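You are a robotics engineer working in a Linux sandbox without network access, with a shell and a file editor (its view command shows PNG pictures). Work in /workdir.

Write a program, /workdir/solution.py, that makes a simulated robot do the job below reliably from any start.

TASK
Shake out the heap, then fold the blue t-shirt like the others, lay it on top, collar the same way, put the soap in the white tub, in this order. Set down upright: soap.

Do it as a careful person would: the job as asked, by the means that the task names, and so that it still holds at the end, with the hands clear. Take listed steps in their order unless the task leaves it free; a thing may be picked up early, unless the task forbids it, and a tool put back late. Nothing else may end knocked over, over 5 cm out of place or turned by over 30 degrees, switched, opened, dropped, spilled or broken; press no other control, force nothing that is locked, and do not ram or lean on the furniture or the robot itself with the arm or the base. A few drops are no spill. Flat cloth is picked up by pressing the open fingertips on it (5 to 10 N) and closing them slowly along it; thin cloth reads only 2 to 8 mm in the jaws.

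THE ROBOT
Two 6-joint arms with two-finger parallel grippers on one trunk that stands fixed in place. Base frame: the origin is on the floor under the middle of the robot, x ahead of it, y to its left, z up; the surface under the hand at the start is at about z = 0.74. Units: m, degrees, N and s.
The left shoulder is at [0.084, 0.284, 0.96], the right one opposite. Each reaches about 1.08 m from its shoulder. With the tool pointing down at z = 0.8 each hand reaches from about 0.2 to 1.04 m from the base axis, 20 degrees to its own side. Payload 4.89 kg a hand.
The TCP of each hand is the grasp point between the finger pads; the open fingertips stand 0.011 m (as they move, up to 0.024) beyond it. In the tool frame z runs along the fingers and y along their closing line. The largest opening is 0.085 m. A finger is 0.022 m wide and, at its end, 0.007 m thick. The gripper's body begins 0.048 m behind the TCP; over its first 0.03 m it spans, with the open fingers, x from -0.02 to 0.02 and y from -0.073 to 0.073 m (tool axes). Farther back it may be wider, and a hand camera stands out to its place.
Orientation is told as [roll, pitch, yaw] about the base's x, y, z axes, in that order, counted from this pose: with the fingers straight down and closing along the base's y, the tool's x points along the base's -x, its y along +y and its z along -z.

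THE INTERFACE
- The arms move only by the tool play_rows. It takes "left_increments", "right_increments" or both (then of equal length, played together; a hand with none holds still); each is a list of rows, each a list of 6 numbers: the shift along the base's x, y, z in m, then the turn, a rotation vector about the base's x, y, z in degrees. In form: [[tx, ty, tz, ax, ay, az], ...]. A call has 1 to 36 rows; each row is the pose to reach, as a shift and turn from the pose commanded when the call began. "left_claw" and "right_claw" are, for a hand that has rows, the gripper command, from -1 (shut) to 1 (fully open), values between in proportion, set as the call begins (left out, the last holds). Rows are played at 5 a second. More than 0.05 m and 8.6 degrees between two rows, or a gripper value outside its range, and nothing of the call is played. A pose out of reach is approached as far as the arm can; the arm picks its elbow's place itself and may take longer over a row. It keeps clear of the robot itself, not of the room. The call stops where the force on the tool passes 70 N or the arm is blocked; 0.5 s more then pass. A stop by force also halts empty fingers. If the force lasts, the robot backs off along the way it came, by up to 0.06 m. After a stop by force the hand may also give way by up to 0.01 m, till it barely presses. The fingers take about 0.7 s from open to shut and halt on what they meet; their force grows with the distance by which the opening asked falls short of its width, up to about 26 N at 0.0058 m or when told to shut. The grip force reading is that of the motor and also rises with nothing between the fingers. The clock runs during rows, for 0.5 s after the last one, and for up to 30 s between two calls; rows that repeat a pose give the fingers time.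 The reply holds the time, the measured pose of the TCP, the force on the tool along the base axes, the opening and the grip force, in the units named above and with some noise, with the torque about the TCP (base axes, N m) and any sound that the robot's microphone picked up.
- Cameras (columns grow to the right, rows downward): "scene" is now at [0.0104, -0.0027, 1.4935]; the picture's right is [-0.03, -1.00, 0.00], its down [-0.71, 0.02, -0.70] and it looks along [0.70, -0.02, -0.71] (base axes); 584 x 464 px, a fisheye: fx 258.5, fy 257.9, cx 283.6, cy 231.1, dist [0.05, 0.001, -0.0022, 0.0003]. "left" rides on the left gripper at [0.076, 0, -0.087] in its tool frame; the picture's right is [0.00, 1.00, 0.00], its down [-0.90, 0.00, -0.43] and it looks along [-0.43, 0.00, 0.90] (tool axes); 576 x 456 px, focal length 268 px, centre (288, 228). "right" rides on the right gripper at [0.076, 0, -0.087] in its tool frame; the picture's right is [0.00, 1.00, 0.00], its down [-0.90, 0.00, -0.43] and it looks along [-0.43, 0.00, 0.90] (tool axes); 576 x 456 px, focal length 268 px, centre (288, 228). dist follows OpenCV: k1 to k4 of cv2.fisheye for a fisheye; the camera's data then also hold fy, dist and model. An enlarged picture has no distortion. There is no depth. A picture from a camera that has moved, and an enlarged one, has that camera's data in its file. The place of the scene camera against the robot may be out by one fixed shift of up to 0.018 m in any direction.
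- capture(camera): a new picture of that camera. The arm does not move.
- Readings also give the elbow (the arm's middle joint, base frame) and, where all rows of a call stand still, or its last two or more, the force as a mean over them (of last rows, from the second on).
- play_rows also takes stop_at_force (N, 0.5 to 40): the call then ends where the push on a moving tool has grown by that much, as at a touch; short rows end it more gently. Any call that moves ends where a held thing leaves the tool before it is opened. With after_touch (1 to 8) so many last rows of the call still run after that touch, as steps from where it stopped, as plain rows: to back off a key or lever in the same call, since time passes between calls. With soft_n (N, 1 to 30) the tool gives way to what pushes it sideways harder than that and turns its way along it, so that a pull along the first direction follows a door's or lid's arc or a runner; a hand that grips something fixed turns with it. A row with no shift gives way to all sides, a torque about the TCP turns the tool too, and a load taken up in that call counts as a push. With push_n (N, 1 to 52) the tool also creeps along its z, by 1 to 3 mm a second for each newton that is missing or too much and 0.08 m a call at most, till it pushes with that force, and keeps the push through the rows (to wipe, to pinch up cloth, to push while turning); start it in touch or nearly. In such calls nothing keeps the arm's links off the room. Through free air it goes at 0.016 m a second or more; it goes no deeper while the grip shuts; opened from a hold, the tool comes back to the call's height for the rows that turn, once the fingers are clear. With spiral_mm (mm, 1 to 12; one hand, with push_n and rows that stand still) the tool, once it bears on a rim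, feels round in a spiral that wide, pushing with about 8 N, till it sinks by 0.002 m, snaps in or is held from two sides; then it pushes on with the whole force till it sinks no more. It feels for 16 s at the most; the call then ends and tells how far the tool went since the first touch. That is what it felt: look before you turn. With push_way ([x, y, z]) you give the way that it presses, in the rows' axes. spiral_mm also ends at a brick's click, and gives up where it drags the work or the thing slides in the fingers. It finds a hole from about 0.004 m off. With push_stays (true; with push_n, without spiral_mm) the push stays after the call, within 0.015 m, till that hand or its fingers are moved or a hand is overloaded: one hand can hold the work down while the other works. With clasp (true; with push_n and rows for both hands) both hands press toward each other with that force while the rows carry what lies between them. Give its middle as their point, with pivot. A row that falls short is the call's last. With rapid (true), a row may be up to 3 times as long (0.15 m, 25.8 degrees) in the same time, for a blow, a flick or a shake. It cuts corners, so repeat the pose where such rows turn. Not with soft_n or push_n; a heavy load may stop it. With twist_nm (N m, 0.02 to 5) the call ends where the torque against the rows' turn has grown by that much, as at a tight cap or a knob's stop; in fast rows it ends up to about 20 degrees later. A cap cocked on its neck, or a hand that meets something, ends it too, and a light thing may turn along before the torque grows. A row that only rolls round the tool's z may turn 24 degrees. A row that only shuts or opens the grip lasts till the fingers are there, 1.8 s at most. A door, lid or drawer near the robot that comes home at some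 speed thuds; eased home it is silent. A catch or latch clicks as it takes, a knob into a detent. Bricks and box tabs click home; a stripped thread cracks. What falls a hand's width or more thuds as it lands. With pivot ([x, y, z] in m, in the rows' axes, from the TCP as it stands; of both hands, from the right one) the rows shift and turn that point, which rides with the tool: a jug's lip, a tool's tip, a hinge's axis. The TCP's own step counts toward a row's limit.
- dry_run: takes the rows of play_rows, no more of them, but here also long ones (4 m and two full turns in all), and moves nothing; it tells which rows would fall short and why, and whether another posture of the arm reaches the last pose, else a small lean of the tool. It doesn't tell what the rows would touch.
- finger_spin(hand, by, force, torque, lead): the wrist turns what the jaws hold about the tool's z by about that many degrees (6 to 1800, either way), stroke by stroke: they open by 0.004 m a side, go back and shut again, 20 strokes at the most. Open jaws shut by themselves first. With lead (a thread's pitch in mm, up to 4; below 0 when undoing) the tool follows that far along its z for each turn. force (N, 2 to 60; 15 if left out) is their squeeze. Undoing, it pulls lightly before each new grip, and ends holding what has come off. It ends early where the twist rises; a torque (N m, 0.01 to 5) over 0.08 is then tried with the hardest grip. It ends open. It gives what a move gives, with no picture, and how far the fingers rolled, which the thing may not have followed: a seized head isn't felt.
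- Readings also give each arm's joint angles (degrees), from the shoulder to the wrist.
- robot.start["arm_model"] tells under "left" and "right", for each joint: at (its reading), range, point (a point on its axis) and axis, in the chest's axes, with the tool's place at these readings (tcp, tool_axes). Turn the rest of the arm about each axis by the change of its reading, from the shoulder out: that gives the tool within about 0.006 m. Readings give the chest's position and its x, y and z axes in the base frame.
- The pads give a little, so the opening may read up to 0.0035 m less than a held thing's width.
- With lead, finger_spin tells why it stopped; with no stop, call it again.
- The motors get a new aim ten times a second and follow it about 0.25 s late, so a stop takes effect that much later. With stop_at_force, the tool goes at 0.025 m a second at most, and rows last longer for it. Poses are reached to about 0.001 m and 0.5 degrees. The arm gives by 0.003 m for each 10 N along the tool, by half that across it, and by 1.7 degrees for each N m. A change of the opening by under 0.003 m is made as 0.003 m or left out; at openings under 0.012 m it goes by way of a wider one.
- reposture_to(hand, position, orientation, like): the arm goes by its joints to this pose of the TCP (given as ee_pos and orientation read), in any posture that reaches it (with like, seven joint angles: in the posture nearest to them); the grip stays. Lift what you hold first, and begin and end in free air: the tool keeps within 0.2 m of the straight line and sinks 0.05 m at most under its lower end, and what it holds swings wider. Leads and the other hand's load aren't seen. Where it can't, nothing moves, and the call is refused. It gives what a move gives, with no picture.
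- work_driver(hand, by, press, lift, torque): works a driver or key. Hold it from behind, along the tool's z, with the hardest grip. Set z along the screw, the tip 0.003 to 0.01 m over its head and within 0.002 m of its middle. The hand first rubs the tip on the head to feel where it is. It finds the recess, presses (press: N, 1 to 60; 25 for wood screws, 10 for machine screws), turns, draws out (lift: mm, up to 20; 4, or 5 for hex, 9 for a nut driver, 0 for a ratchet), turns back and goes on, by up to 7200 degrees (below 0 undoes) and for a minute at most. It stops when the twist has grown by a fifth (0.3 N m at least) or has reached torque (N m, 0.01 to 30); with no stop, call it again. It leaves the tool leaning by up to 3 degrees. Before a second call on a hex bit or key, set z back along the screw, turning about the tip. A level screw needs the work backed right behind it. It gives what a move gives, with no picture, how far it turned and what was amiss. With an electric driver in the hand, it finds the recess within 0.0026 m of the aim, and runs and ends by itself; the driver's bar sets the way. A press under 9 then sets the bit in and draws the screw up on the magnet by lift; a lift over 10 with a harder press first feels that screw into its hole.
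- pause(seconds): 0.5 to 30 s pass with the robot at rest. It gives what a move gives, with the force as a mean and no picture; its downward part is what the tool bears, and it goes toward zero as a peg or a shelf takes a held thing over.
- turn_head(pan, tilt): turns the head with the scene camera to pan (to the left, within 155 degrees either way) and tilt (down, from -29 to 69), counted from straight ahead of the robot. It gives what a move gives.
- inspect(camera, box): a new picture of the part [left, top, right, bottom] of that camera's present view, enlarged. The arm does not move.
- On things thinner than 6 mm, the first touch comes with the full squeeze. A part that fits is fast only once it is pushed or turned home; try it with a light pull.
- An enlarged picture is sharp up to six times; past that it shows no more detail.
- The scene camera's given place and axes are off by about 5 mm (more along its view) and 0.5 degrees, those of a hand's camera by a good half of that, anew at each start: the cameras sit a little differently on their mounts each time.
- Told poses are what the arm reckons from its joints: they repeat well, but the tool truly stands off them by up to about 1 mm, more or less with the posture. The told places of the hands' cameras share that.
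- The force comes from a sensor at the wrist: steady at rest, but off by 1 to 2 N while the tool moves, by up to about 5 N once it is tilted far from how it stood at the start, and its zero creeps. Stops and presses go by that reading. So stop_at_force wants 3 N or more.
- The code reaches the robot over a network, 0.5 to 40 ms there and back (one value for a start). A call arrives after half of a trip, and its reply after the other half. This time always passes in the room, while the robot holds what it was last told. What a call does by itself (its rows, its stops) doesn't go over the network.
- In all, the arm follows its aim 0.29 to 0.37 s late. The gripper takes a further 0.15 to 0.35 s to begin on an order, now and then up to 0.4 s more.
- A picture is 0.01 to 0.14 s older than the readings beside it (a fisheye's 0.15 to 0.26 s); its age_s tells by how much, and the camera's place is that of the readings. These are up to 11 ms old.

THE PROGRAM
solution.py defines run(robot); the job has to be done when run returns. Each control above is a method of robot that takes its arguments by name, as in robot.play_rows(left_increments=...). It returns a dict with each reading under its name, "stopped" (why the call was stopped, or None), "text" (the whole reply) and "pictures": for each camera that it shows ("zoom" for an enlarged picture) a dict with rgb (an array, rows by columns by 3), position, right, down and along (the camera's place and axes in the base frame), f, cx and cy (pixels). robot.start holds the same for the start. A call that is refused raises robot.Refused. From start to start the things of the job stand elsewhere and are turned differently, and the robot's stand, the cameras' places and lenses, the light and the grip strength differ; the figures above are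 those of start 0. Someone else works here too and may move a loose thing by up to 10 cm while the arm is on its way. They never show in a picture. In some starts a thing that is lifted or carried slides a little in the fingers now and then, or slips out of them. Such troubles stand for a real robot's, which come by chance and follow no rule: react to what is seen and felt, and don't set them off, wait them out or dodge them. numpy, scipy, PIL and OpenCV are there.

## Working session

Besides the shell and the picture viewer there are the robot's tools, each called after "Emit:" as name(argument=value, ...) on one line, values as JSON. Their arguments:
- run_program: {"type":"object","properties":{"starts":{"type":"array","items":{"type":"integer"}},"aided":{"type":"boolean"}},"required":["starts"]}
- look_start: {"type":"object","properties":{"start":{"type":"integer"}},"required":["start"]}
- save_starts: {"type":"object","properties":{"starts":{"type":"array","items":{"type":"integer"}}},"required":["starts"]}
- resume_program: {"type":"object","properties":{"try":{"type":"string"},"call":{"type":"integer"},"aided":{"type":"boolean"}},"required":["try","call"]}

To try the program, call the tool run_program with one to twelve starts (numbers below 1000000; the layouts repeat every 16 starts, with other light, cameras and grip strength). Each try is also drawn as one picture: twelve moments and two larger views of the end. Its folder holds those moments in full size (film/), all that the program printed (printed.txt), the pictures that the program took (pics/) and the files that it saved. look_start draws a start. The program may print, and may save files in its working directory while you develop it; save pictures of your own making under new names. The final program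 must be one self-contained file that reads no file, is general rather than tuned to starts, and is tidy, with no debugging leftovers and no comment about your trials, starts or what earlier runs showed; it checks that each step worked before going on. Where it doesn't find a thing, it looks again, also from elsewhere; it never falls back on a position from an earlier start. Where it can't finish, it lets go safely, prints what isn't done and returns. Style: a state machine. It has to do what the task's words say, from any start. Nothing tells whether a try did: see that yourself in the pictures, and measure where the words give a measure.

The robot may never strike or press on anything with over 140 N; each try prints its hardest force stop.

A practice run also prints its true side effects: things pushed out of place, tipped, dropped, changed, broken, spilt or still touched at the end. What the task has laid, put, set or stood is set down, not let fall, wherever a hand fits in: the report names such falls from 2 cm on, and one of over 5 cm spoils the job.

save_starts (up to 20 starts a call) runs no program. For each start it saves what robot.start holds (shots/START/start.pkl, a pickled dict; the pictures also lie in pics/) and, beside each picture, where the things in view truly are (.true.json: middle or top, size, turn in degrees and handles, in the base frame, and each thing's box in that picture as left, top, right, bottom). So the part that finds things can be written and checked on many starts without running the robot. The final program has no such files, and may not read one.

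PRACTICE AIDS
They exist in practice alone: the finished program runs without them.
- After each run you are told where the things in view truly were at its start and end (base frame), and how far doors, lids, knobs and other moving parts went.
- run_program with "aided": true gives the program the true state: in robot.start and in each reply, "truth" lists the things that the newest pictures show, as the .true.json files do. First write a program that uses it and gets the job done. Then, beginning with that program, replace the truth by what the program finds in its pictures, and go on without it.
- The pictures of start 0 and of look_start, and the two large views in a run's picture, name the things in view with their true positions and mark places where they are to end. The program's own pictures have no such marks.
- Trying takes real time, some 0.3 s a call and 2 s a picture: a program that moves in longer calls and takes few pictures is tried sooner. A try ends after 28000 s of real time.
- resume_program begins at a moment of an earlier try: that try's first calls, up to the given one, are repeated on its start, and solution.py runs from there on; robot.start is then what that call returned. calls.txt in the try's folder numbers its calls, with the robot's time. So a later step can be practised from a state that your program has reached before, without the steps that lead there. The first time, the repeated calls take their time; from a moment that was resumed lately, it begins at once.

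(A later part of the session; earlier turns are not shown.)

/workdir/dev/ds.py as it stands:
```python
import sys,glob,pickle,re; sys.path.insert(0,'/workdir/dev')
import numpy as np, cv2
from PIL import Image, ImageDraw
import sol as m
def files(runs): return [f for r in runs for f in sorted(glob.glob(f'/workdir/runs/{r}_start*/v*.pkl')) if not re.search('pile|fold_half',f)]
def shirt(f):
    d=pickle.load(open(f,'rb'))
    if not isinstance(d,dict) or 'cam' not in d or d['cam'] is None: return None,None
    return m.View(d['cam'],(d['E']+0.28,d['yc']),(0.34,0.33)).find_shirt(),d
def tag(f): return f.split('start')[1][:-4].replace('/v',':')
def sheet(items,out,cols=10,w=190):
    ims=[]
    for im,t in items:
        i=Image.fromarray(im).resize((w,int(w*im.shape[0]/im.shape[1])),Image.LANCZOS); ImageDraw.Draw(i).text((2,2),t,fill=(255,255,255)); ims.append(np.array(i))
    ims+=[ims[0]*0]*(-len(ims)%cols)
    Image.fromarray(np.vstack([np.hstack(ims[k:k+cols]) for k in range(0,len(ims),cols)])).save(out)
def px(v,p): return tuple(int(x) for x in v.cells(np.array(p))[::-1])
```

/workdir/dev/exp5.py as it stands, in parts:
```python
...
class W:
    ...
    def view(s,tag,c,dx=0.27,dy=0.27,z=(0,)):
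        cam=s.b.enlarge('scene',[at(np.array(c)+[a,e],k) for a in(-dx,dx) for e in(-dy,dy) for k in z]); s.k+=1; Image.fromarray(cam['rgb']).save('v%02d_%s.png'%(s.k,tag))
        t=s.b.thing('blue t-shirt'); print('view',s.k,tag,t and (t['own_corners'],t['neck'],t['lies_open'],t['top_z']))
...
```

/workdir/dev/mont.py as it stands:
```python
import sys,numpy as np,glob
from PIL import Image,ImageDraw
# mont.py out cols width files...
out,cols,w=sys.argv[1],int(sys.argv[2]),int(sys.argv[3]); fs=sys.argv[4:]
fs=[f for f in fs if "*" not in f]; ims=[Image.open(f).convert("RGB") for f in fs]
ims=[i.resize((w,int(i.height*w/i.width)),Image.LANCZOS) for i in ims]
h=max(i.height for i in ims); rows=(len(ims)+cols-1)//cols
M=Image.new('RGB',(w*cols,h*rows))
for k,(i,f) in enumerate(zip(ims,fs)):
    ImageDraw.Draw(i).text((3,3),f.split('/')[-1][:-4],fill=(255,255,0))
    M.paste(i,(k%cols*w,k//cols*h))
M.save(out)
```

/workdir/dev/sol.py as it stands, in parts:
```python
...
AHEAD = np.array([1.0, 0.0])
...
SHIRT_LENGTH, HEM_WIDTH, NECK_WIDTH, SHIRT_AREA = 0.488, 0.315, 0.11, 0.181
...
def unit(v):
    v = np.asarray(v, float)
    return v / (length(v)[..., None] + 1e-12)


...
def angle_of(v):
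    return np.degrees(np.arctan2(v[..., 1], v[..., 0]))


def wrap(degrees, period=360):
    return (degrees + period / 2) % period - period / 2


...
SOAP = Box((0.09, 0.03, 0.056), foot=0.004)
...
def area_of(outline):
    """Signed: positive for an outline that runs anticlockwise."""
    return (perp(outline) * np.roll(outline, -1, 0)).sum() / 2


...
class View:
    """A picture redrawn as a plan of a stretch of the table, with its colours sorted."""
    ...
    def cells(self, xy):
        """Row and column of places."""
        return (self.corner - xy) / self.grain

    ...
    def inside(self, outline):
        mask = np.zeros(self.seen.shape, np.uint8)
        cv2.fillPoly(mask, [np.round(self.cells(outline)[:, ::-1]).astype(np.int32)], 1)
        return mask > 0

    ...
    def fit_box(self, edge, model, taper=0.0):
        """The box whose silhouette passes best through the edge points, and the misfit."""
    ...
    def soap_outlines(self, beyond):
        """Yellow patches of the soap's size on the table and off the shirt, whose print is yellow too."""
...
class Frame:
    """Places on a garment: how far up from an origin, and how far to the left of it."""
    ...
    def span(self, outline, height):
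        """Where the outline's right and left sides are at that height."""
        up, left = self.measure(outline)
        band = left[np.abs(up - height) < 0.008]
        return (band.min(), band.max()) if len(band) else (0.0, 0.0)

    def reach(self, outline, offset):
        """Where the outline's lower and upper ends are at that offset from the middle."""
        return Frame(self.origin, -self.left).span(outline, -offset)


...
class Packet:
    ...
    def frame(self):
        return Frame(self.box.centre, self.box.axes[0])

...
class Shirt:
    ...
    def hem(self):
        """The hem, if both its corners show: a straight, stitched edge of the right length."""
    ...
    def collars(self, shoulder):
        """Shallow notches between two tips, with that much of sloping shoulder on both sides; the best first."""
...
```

View /workdir/dev/v/a.png

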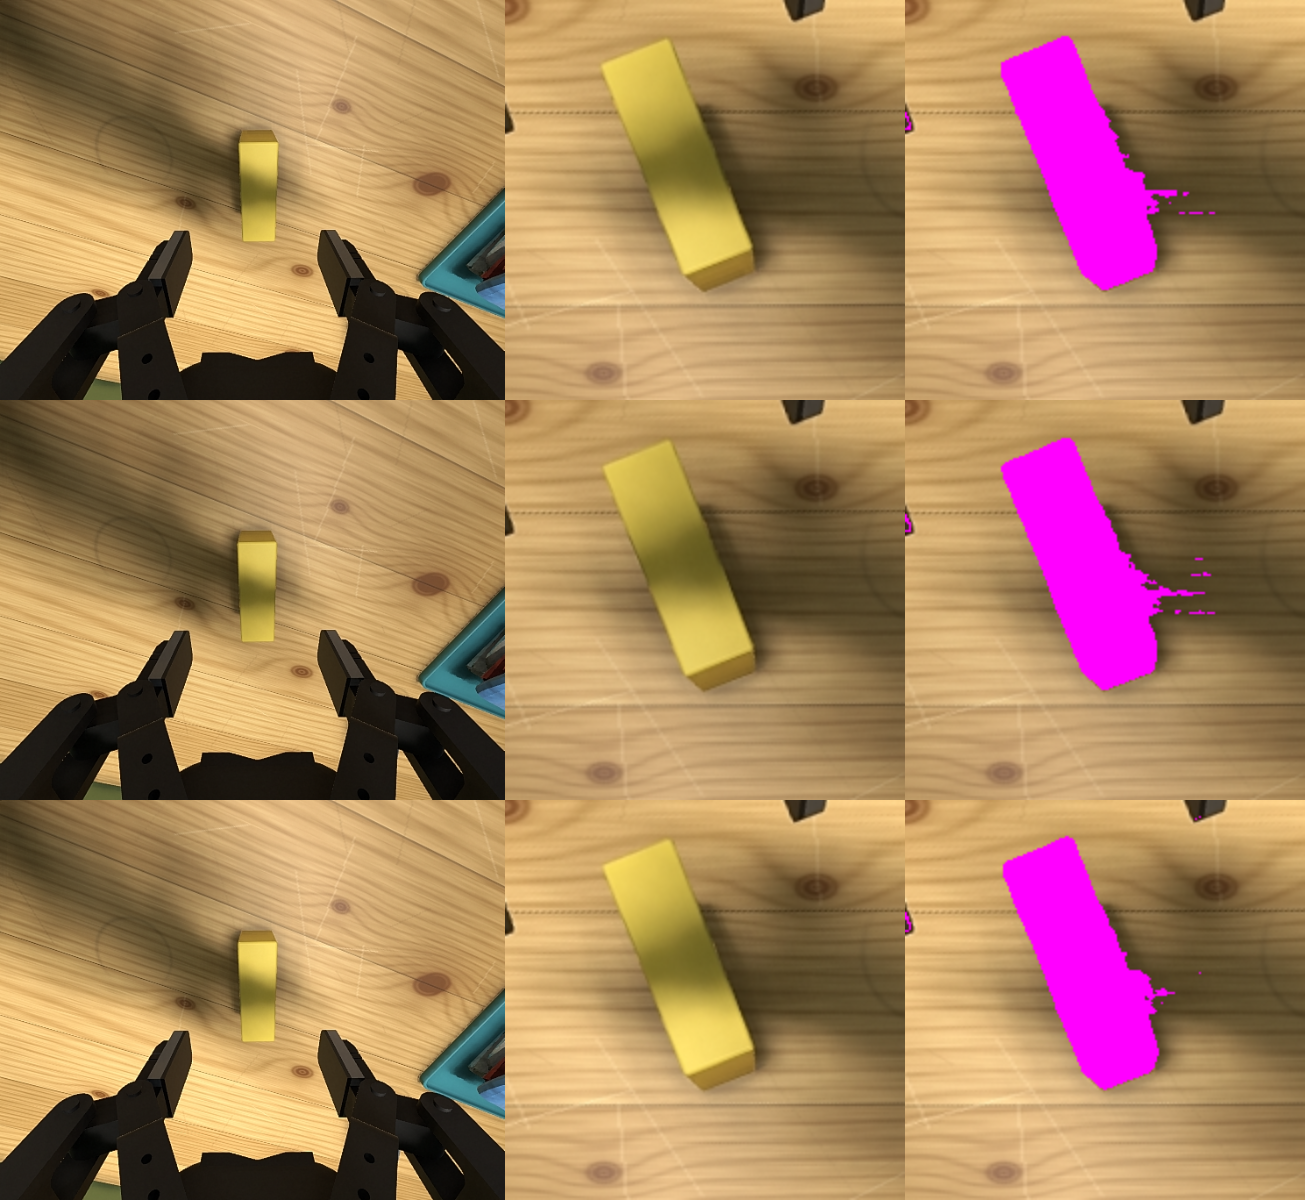

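```bash
cd /workdir/dev; cat > t_s3.py <<'E'
import sys,json,glob,re,numpy as np,cv2
from PIL import Image
import importlib, sol
from sol import *
import ds
def load(p):
    d=json.load(open(p[:-4]+'.json')); d['rgb']=np.array(Image.open(p).convert('RGB')); return d
items=[]
for d in sorted(glob.glob('/workdir/runs/036_start*')+glob.glob('/workdir/runs/031_start*')+glob.glob('/workdir/runs/035_start*')):
    fs=sorted(glob.glob(d+'/pics/*_left.png')+glob.glob(d+'/pics/*_right.png'))[-14:]
    last=None
    for f in fs:
        j=json.load(open(f[:-4]+'.json'))
        z=j['position'][2]-0.74
        if not (0.2<z<0.26 or 0.37<z<0.41): continue
        key=(round(z,2),round(j['position'][0],2),round(j['position'][1],2))
        p=load(f); al=np.array(p['along']); pos=np.array(p['position']); c=(pos+al*z/-al[2])[:2]
        c=(c+pos[:2])/2+([0.05,0] if z>0.3 else 0)
        v=View(p,c,(0.17,0.17),grain=0.001)
        o=v.soap_outlines(0.3)
        if not o: print(f,'none'); continue
        b,e=v.fit_box(o[0],SOAP)
        r,g,bl=cv2.split(np.log(cv2.GaussianBlur(v.rgb.astype(np.float32),(0,0),0.8)+4)); y=(g-bl)-(r-g)
        ins=v.inside(o[0]); ring=cv2.dilate(ins.astype(np.uint8),np.ones((21,21),np.uint8)).astype(bool)&~ins
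        print(f[14:],'z%.2f'%z,'misfit %.4f'%e,'in',np.percentile(y[ins],[5,20,50,90]).round(2),'ring',np.percentile(y[ring],[50,90,98]).round(2),'wood',np.median(y[v.wood]).round(2))
        im=v.rgb.copy(); cv2.polylines(im,[np.round(v.cells(o[0])[:,::-1]).astype(np.int32)],True,(255,0,255),1)
        r0,c0=v.cells(b.centre).astype(int); im=np.pad(im,((90,90),(90,90),(0,0)))[r0:r0+180,c0:c0+180]
        items.append((im,f.split('start')[1][:3]+' %.1f'%(e*1000)))
ds.sheet(items,'v/a.png',12,158)
E
python3 t_s3.py | awk '{print}' | sort -k4 -r | head -40
```

```text
036_start222/pics/212_right.png z0.23 misfit 0.0063 in [0.25 0.38 0.66 0.81] ring [0.24 0.33 0.38] wood 0.23
036_start222/pics/225_right.png z0.23 misfit 0.0044 in [0.28 0.42 0.68 0.82] ring [0.24 0.3  0.38] wood 0.23
036_start222/pics/218_right.png z0.23 misfit 0.0035 in [0.32 0.52 0.69 0.83] ring [0.24 0.3  0.38] wood 0.23
036_start213/pics/204_right.png z0.39 misfit 0.0031 in [0.41 0.55 0.61 0.67] ring [0.09 0.26 0.32] wood 0.22
036_start211/pics/328_right.png z0.39 misfit 0.0031 in [0.36 0.51 0.6  0.65] ring [0.06 0.24 0.29] wood 0.16
036_start222/pics/231_right.png z0.23 misfit 0.0031 in [0.33 0.56 0.69 0.83] ring [0.24 0.3  0.37] wood 0.22
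036_start216/pics/193_right.png z0.39 misfit 0.0029 in [0.37 0.52 0.64 0.69] ring [0.08 0.28 0.33] wood 0.2
036_start223/pics/205_right.png z0.39 misfit 0.0029 in [0.34 0.5  0.57 0.63] ring [0.04 0.25 0.3 ] wood 0.16
036_start221/pics/209_right.png z0.39 misfit 0.0028 in [0.37 0.47 0.58 0.64] ring [0.08 0.27 0.34] wood 0.21
036_start212/pics/259_right.png z0.23 misfit 0.0027 in [0.3  0.53 0.66 0.76] ring [0.18 0.26 0.31] wood 0.18
036_start220/pics/227_right.png z0.39 misfit 0.0024 in [0.39 0.58 0.63 0.68] ring [0.07 0.24 0.31] wood 0.18
036_start210/pics/191_right.png z0.39 misfit 0.0022 in [0.34 0.43 0.59 0.65] ring [0.05 0.2  0.29] wood 0.16
035_start60/pics/217_right.png z0.23 misfit 0.0022 in [0.2  0.41 0.6  0.82] ring [0.19 0.32 0.34] wood 0.19
031_start57/pics/177_right.png z0.39 misfit 0.0021 in [0.41 0.6  0.65 0.69] ring [0.09 0.21 0.31] wood 0.2
036_start212/pics/223_left.png z0.39 misfit 0.0021 in [0.37 0.54 0.66 0.74] ring [0.1  0.22 0.32] wood 0.21
036_start211/pics/297_left.png z0.39 misfit 0.0019 in [0.45 0.57 0.7  0.76] ring [0.13 0.29 0.37] wood 0.27
035_start60/pics/200_left.png z0.39 misfit 0.0018 in [0.41 0.56 0.63 0.66] ring [0.08 0.24 0.33] wood 0.22
036_start222/pics/245_right.png z0.39 misfit 0.0018 in [0.39 0.56 0.6  0.62] ring [0.06 0.19 0.28] wood 0.17
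036_start219/pics/219_right.png z0.39 misfit 0.0018 in [0.34 0.42 0.53 0.58] ring [0.01 0.15 0.26] wood 0.13
031_start48/pics/210_right.png z0.39 misfit 0.0017 in [0.34 0.44 0.58 0.64] ring [0.05 0.2  0.3 ] wood 0.17
031_start57/pics/161_left.png z0.39 misfit 0.0015 in [0.4  0.57 0.68 0.72] ring [0.12 0.26 0.37] wood 0.26
036_start212/pics/225_left.png z0.23 misfit 0.0014 in [0.39 0.63 0.73 0.87] ring [0.04 0.28 0.39] wood 0.23
036_start221/pics/195_right.png z0.23 misfit 0.0013 in [0.44 0.63 0.68 0.8 ] ring [0.23 0.27 0.31] wood 0.22
036_start222/pics/222_left.png z0.39 misfit 0.0013 in [0.4  0.53 0.61 0.64] ring [0.2  0.24 0.32] wood 0.22
036_start222/pics/216_left.png z0.39 misfit 0.0013 in [0.4  0.52 0.61 0.64] ring [0.2  0.24 0.31] wood 0.22
036_start222/pics/209_left.png z0.39 misfit 0.0013 in [0.4  0.52 0.61 0.63] ring [0.2  0.24 0.31] wood 0.22
036_start222/pics/229_left.png z0.39 misfit 0.0013 in [0.39 0.52 0.61 0.64] ring [0.2  0.24 0.31] wood 0.22
036_start220/pics/195_left.png z0.39 misfit 0.0013 in [0.36 0.52 0.61 0.64] ring [0.02 0.2  0.3 ] wood 0.18
036_start210/pics/161_left.png z0.23 misfit 0.0012 in [0.4  0.61 0.68 0.8 ] ring [0.09 0.26 0.44] wood 0.2
036_start211/pics/314_right.png z0.23 misfit 0.0012 in [0.39 0.48 0.66 0.79] ring [0.2  0.25 0.31] wood 0.23
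036_start220/pics/212_right.png z0.23 misfit 0.0012 in [0.35 0.61 0.67 0.82] ring [0.2  0.34 0.37] wood 0.21
035_start60/pics/214_left.png z0.39 misfit 0.0011 in [0.41 0.48 0.55 0.62] ring [0.2  0.27 0.34] wood 0.22
036_start216/pics/178_left.png z0.23 misfit 0.0011 in [0.39 0.61 0.64 0.68] ring [0.07 0.22 0.44] wood 0.19
036_start213/pics/172_left.png z0.39 misfit 0.0011 in [0.39 0.54 0.64 0.69] ring [0.07 0.23 0.32] wood 0.23
036_start219/pics/203_left.png z0.39 misfit 0.0011 in [0.36 0.52 0.57 0.64] ring [0.01 0.18 0.25] wood 0.17
036_start211/pics/299_left.png z0.23 misfit 0.0010 in [0.53 0.7  0.77 0.9 ] ring [0.11 0.33 0.37] wood 0.29
036_start210/pics/177_right.png z0.23 misfit 0.0010 in [0.43 0.6  0.68 0.75] ring [0.21 0.25 0.28] wood 0.2
036_start221/pics/179_left.png z0.23 misfit 0.0010 in [0.41 0.65 0.71 0.81] ring [0.07 0.25 0.38] wood 0.21
036_start223/pics/175_left.png z0.23 misfit 0.0010 in [0.4  0.65 0.69 0.84] ring [0.05 0.22 0.32] wood 0.21
036_start212/pics/273_right.png z0.39 misfit 0.0010 in [0.39 0.58 0.63 0.66] ring [0.04 0.13 0.26] wood 0.18
```

View /workdir/dev/v/a.png

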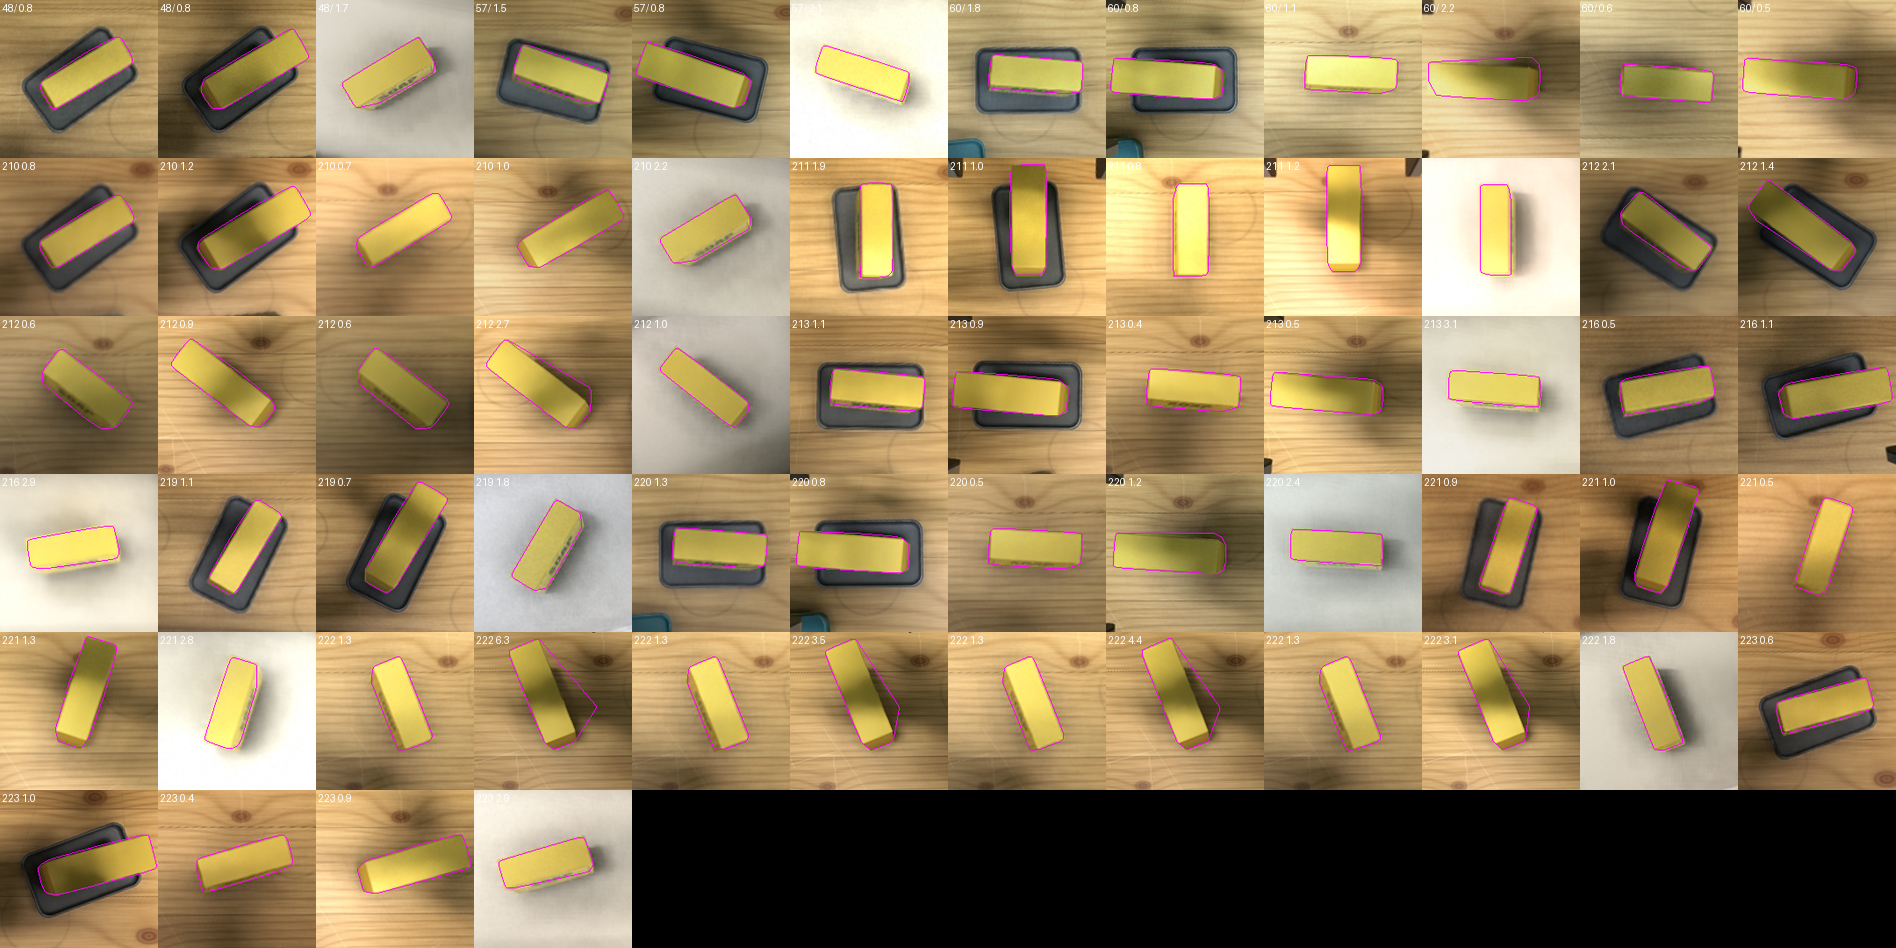

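```bash
cd /workdir; awk '/STATE check_soap/{f=1} f' runs/036_start212/log.txt | cut -c1-260 | sed -n 14,36p; for s in 214 220; do grep -B8 -A8 "held thing left" runs/036_start$s/log.txt | cut -c1-230 | head -24; done; grep -c "slid\|slip" runs/03*/log.txt | grep -v ":0"
```

```text
STATE check_soap  t388 real 3049 call 200
  #201 t392 l(0.480 0.700 0.401|-90 0 -0) F-0,-0,-0 o85.2 r(0.711 -0.343 0.420|90 -0 -0) F-1,-0,0 o85.2
  #203 t394 l(0.688 0.019 0.279|-90 -0 -0) F-0,-0,-0 o85.2 r(0.479 -0.701 0.400|90 -0 -0) F-0,-1,-0 o85.2
STATE move_soap  t394 real 3057 call 204
  #205 t398 l(0.480 0.700 0.400|-90 0 0) F-0,-0,-1 o70.0 r(0.750 0.040 0.118|52 0 0) F-1,0,-1 o70.0
  #207 t399 r(0.748 0.039 0.073|52 0 -0) F-0,-0,-1 o70.0
  #208 t402 r(0.748 0.039 0.018|53 0 -0) F-0,0,0 o70.0
  #209 t404 r(0.748 0.039 0.018|53 0 -0) F-0,0,0 o29.9
  #210 t406 r(0.749 -0.099 0.037|53 0 0) F-1,2,3 o29.9
  #211 t409 r(0.711 -0.364 0.117|53 -0 -0) F-1,-0,-2 o29.9
  #212 t413 r(0.712 -0.363 0.041|53 0 0) F-1,0,-0 o29.9 stopped in row 5 (right hand): the force on the tool changed by as much as was asked; the commanded pose now lies on the row's line, as far along as the tool got
  #213 t417 r(0.748 -0.101 0.118|53 0 -0) F-0,-0,-2 o29.9
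  #214 t418 r(0.748 -0.101 0.037|53 0 -0) F-2,-1,1 o29.9
  #215 t420 r(0.748 -0.101 0.037|53 0 -0) F-0,0,-1 o29.9 stopped in row 2 (right hand): the force on the tool changed by as much as was asked; the commanded pose now lies on the row's line, as far along as the tool got
  #216 t421 r(0.748 -0.101 0.037|53 0 -0) F-0,0,-1 o55.3
  #217 t422 r(0.748 -0.100 0.137|53 0 -0) F-0,0,-1 o55.3
STATE check_soap  t422 real 3095 call 217
  #218 t425 l(0.480 0.700 0.400|-90 0 0) F-0,-1,0 o85.2 r(0.712 -0.343 0.420|90 -0 -0) F-0,0,-1 o85.2
  #220 t428 l(0.689 -0.121 0.281|-90 -0 -0) F-0,-0,-1 o85.2 r(0.479 -0.700 0.400|90 -0 -0) F-0,0,-1 o85.2
STATE move_soap  t428 real 3103 call 221
  #222 t432 l(0.480 0.701 0.400|-90 0 -0) F-0,0,-1 o70.0 r(0.752 -0.098 0.118|52 0 0) F-1,0,-0 o70.4
  #224 t433 r(0.751 -0.100 0.073|52 0 0) F-0,-0,-0 o70.4
  #225 t436 r(0.751 -0.099 0.018|52 0 0) F-1,0,-0 o70.4
STATE examine  t121 real 1370 call 56
  #57 t123 l(0.598 0.205 0.460|-90 -0 -0) F-0,1,1 o84.8 r(0.573 -0.225 0.420|90 -0 -0) F-1,-0,0 o85.2
PIC v05_side call 60 None
  lane 0.135 hem None collar [[0.66, -0.1]] print False tub [ 0.573 -0.245] soap [0.81  0.348] open 0.73
STATE spread shoulders t123 real 1378 call 60
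  #61 t128 l(0.550 -0.039 0.011|80 -3 -18) F0,1,1 o34.0 r(0.787 -0.087 0.008|79 -0 -0) F0,-0,0 o33.6
  #62 t130 l(0.550 -0.041 0.005|80 -3 -18) F0,1,3 o34.0 r(0.787 -0.087 0.002|80 -0 -0) F-2,-1,8 o34.0
  #63 t136 l(0.552 -0.042 0.005|80 -3 -18) F2,0,8 o3.6 r(0.787 -0.086 0.003|80 0 -0) F-2,1,8 o6.8
  #64 t138 l(0.514 0.088 0.183|49 -3 -15) F-0,1,-0 o3.2 r(0.695 -0.066 0.182|49 -0 0) F1,-0,-0 o0.0 stopped in row 5 (right hand): the held thing left the tool; the commanded pose is now the measured one
spread: a move ended early: stopped in row 5 (right hand): the held thing left the tool; the commanded pose is now the measured one
  #65 t140 l(0.760 0.135 0.040|49 -3 -15) F-0,1,2 o3.2
  #66 t142 l(0.760 0.135 0.040|49 -3 -15) F0,1,1 o40.0
STATE examine  t142 real 1501 call 66
  #67 t144 l(0.600 0.205 0.460|-90 0 0) F-0,0,1 o85.2 r(0.573 -0.225 0.420|90 -0 -0) F-0,-0,0 o84.8
PIC v06_shoulders call 70 None
  lane 0.135 hem None collar [] print True tub [ 0.573 -0.246] soap [0.81  0.348] open 0.33
STATE spread open t144 real 1517 call 70
  #71 t148 l(0.620 0.304 0.008|-49 0 -0) F-0,-0,1 o34.4 r(0.687 -0.062 0.010|62 -4 -8) F1,-1,0 o34.0
STATE examine  t56 real 631 call 30
  #31 t59 l(0.698 0.185 0.459|-90 -0 -0) F1,1,0 o85.1 r(0.728 -0.287 0.420|90 0 0) F-0,0,-0 o85.1
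PIC v03_open call 34 None
  lane 0.115 hem None collar [] print False tub [ 0.727 -0.307] soap [0.903 0.405] open 0.69
STATE spread open t59 real 650 call 34
  #35 t63 l(0.699 0.304 0.009|-71 -0 0) F-0,0,1 o34.4 r(0.591 0.118 0.009|24 0 0) F0,0,-0 o33.9
  #36 t65 l(0.700 0.304 0.002|-71 0 0) F0,-0,7 o34.7 r(0.592 0.118 0.001|24 0 -0) F-2,-1,8 o34.4
  #37 t71 l(0.700 0.303 0.003|-71 0 -0) F0,1,8 o5.1 r(0.592 0.118 0.002|24 0 -0) F1,-1,8 o3.2
  #38 t72 l(0.655 0.271 0.212|-58 0 0) F-0,0,0 o0.0 r(0.593 0.066 0.213|37 -0 -0) F-0,-0,-0 o3.2 stopped in row 4 (left hand): the held thing left the tool; the commanded pose is now the measured one
spread: a move ended early: stopped in row 4 (left hand): the held thing left the tool; the commanded pose is now the measured one
  #39 t75 r(0.859 0.115 0.040|37 10 7) F1,0,0 o3.2
  #40 t76 r(0.859 0.115 0.040|37 10 7) F0,-0,0 o40.3
STATE examine  t76 real 918 call 40
  #41 t79 l(0.698 0.185 0.460|-90 0 0) F0,1,-0 o85.1 r(0.727 -0.287 0.420|90 0 -0) F0,0,-1 o84.8
PIC v04_open call 44 None
  lane 0.115 hem None collar [] print True tub [ 0.727 -0.307] soap [0.903 0.405] open 0.31
STATE spread open t79 real 938 call 44
  #45 t82 l(0.720 0.223 0.009|-19 -0 -0) F1,0,2 o33.9 r(0.752 -0.070 0.009|58 -0 0) F0,0,1 o33.9
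```

```bash
cd /workdir; ls runs/036_start220/film runs/035_start60/*.png; python3 dev/mont.py dev/v/a.png 3 620 runs/036_start220/v13_pile.png runs/035_start60/v*_pile.png runs/032_start60/v*_pile.png; grep -E "  pile |PACKET" runs/036_start220/log.txt runs/035_start60/log.txt;  awk '/STATE stack/{f=1} /STATE check_soap/{f=0} f' runs/035_start60/log.txt | cut -c1-200
```

```text
runs/035_start60/film.png
runs/035_start60/v01_fold_side.png
runs/035_start60/v02_fold_half.png
runs/035_start60/v03_pile.png
runs/035_start60/v04_pileside.png
runs/035_start60/v05_pile.png
runs/035_start60/v06_pileside.png

runs/036_start220/film:
00_0s.png
01_19s.png
02_53s.png
03_71s.png
04_95s.png
05_119s.png
06_156s.png
07_190s.png
08_244s.png
09_269s.png
10_327s.png
11_370s.png
runs/036_start220/log.txt:PACKET size [0.227 0.214] model [0.235 0.212] out 0.007 fill 0.984 sun [0.141 0.009] offset [-0.065 -0.462] turn -0.9
runs/036_start220/log.txt:  pile [0.67  0.566] (array([0.67 , 0.567]), array([0.234, 0.211, 0.015]), np.float64(5.3))
runs/036_start220/log.txt:PACKET size [0.235 0.209] model [0.234 0.211] out 0.010 fill 0.980 sun [0.144 0.005] offset [-0.002 -0.004] turn 3.5
runs/035_start60/log.txt:PACKET size [0.232 0.191] model [0.233 0.2  ] out 0.006 fill 0.978 sun [0.143 0.001] offset [-0.018 -0.445] turn -1.5
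runs/035_start60/log.txt:  pile [0.673 0.554] (array([0.672, 0.563]), array([0.233, 0.21 , 0.015]), np.float64(5.1))
runs/035_start60/log.txt:PACKET size [0.241 0.198] model [0.233 0.21 ] out 0.009 fill 0.984 sun [0.144 0.003] offset [ 0.001 -0.01 ] turn 2.1
runs/035_start60/log.txt:PACKET size [0.239 0.205] model [0.233 0.21 ] out 0.009 fill 0.977 sun [0.143 0.01 ] offset [0.001 0.009] turn -0.6
STATE stack  t232 real 228 call 24
  #25 t235 l(0.752 0.189 0.021|1 0 -10) F-1,-1,-0 o60.3 r(0.752 0.031 0.021|181 9 10) F0,1,1 o60.3
  #26 t238 l(0.752 0.186 0.000|1 0 -10) F-3,2,8 o60.7 r(0.755 0.035 0.002|181 9 10) F-2,-1,8 o60.7
  #27 t244 l(0.753 0.182 0.006|1 0 -11) F1,-8,11 o7.8 r(0.756 0.040 0.007|181 9 11) F0,10,12 o6.3
  #28 t247 l(0.611 0.179 0.265|1 1 -24) F-2,-8,-1 o7.8 r(0.615 0.035 0.264|181 -1 24) F0,9,1 o5.9
  #29 t252 l(0.707 0.587 0.061|5 2 -25) F-2,-6,0 o7.0 r(0.718 0.444 0.062|185 23 58) F1,7,2 o5.6
  #30 t254 r(0.718 0.443 0.062|185 23 58) F1,1,1 o39.6
  #31 t256 r(0.724 0.391 0.120|185 23 58) F2,1,1 o39.6
  #32 t258 l(0.742 0.641 0.060|5 2 -25) F-3,-1,-0 o7.0
  #33 t259 l(0.742 0.641 0.060|5 2 -25) F-2,-0,-0 o40.0
  #34 t260 l(0.737 0.691 0.120|5 2 -25) F-2,-0,-1 o40.0
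STATE check_stack  t260 real 508 call 34
  #35 t264 l(0.702 0.543 0.460|-90 0 -0) F0,-1,0 o85.1 r(0.726 -0.282 0.419|90 -0 -0) F-0,1,0 o84.7
PIC v03_pile call 37 ([[0.777, 0.59, 0.794], [0.784, 0.53, 0.794], [0.677, 0.508, 0.794], [0.633, 0.616, 0.799]], [0.787, 0.575, 0.791], 0.26, 0.822)
PIC v04_pileside call 39 ([[0.777, 0.59, 0.794], [0.784, 0.53, 0.794], [0.677, 0.508, 0.794], [0.633, 0.616, 0.799]], [0.787, 0.575, 0.791], 0.26, 0.822)
PACKET size [0.241 0.198] model [0.233 0.21 ] out 0.009 fill 0.984 sun [0.144 0.003] offset [ 0.001 -0.01 ] turn 2.1
STATE align  t264 real 521 call 39
  #40 t267 l(0.663 0.635 0.064|7 1 -7) F-0,-0,-0 o55.1 r(0.727 -0.282 0.420|90 0 -0) F0,1,1 o54.8
  #41 t270 l(0.664 0.632 0.046|7 1 -8) F-2,-0,7 o55.5
  #42 t273 l(0.665 0.633 0.053|7 1 -7) F0,-1,10 o7.8
  #43 t275 l(0.665 0.649 0.061|7 1 -7) F-0,-1,0 o7.0
  #44 t276 l(0.665 0.649 0.061|7 1 -7) F-0,-0,0 o40.0
  #45 t278 l(0.660 0.689 0.121|7 1 -7) F-0,-1,-0 o40.0
STATE check_stack  t278 real 650 call 45
  #46 t281 l(0.702 0.543 0.460|-90 0 0) F-1,-0,0 o84.7 r(0.726 -0.282 0.421|90 -0 -0) F0,0,0 o84.7
PIC v05_pile call 48 ([[0.774, 0.606, 0.795], [0.781, 0.541, 0.793], [0.672, 0.522, 0.794], [0.632, 0.643, 0.795]], [0.785, 0.591, 0.791], 0.26, 0.824)
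PIC v06_pileside call 50 ([[0.774, 0.606, 0.795], [0.781, 0.541, 0.793], [0.672, 0.522, 0.794], [0.632, 0.643, 0.795]], [0.785, 0.591, 0.791], 0.26, 0.824)
PACKET size [0.239 0.205] model [0.233 0.21 ] out 0.009 fill 0.977 sun [0.143 0.01 ] offset [0.001 0.009] turn -0.6
```

View /workdir/dev/v/a.png

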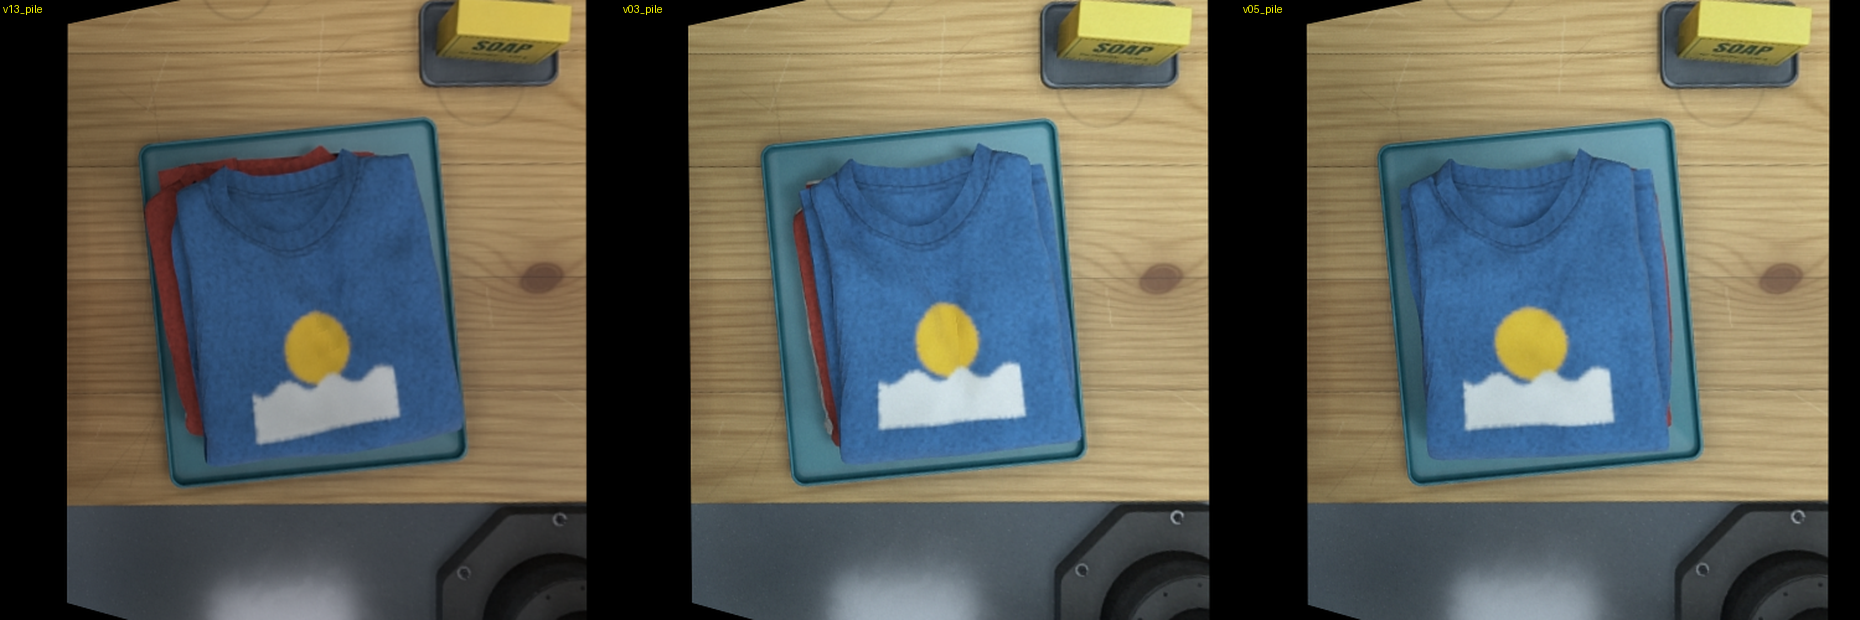

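```bash
cd /workdir/dev; cat ed.py; cat > t_lay.py <<'E'
from ds import *
from sol import *
items=[]
for f in files(['030','031','036']):
    if not re.search('_hem|_smooth',f): continue
    s,d=shirt(f)
    if s is None: continue
    c=next(iter(s.collars(0.08)),None); hem=s.hem()
    if c is None or s.shows_print: txt='--'; 
    else:
        neck=c.frame.origin; f0=Frame(neck,AHEAD)
        fr=Frame(neck,unit([0.36,np.mean(f0.span(s.outline,0.36))]))
        sides=np.abs([fr.span(s.outline,u) for u in (0.08,0.3,0.38)])
        ends=np.array([fr.reach(s.outline,o)[1] for o in (-0.13,-0.1,-0.05,0,0.05,0.1,0.13)])
        txt='%s a%.2f s%.3f %.3f t%.0f c%.0f\n'%('H' if hem and hem.is_open else '-',area_of(s.outline)/SHIRT_AREA,sides.min(),sides.sum(1).min(),angle_of(fr.up),wrap(angle_of(c.frame.up)-angle_of(fr.up)))+' '.join('%.0f'%((SHIRT_LENGTH-e)*1000) for e in ends[::-1])
    items.append((s.view.rgb,tag(f)+'\n'+txt))
print(len(items))
sheet(items[:50],'v/a.png',10,195); sheet(items[50:],'v/b.png',10,195)
E
python3 t_lay.py
```

```text
P='/workdir/dev/parts/'
def sub(f,a,b,cnt=1):
    f=f if f[0]=='/' else P+f
    s=open(f).read(); assert a in s,(f,a); open(f,'w').write(s.replace(a,b,cnt))
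def between(f,a,b,new):
    f=f if f[0]=='/' else P+f
    s=open(f).read(); i=s.index(a); j=s.index(b,i) if b else len(s); open(f,'w').write(s[:i]+new+s[j:])
66
```

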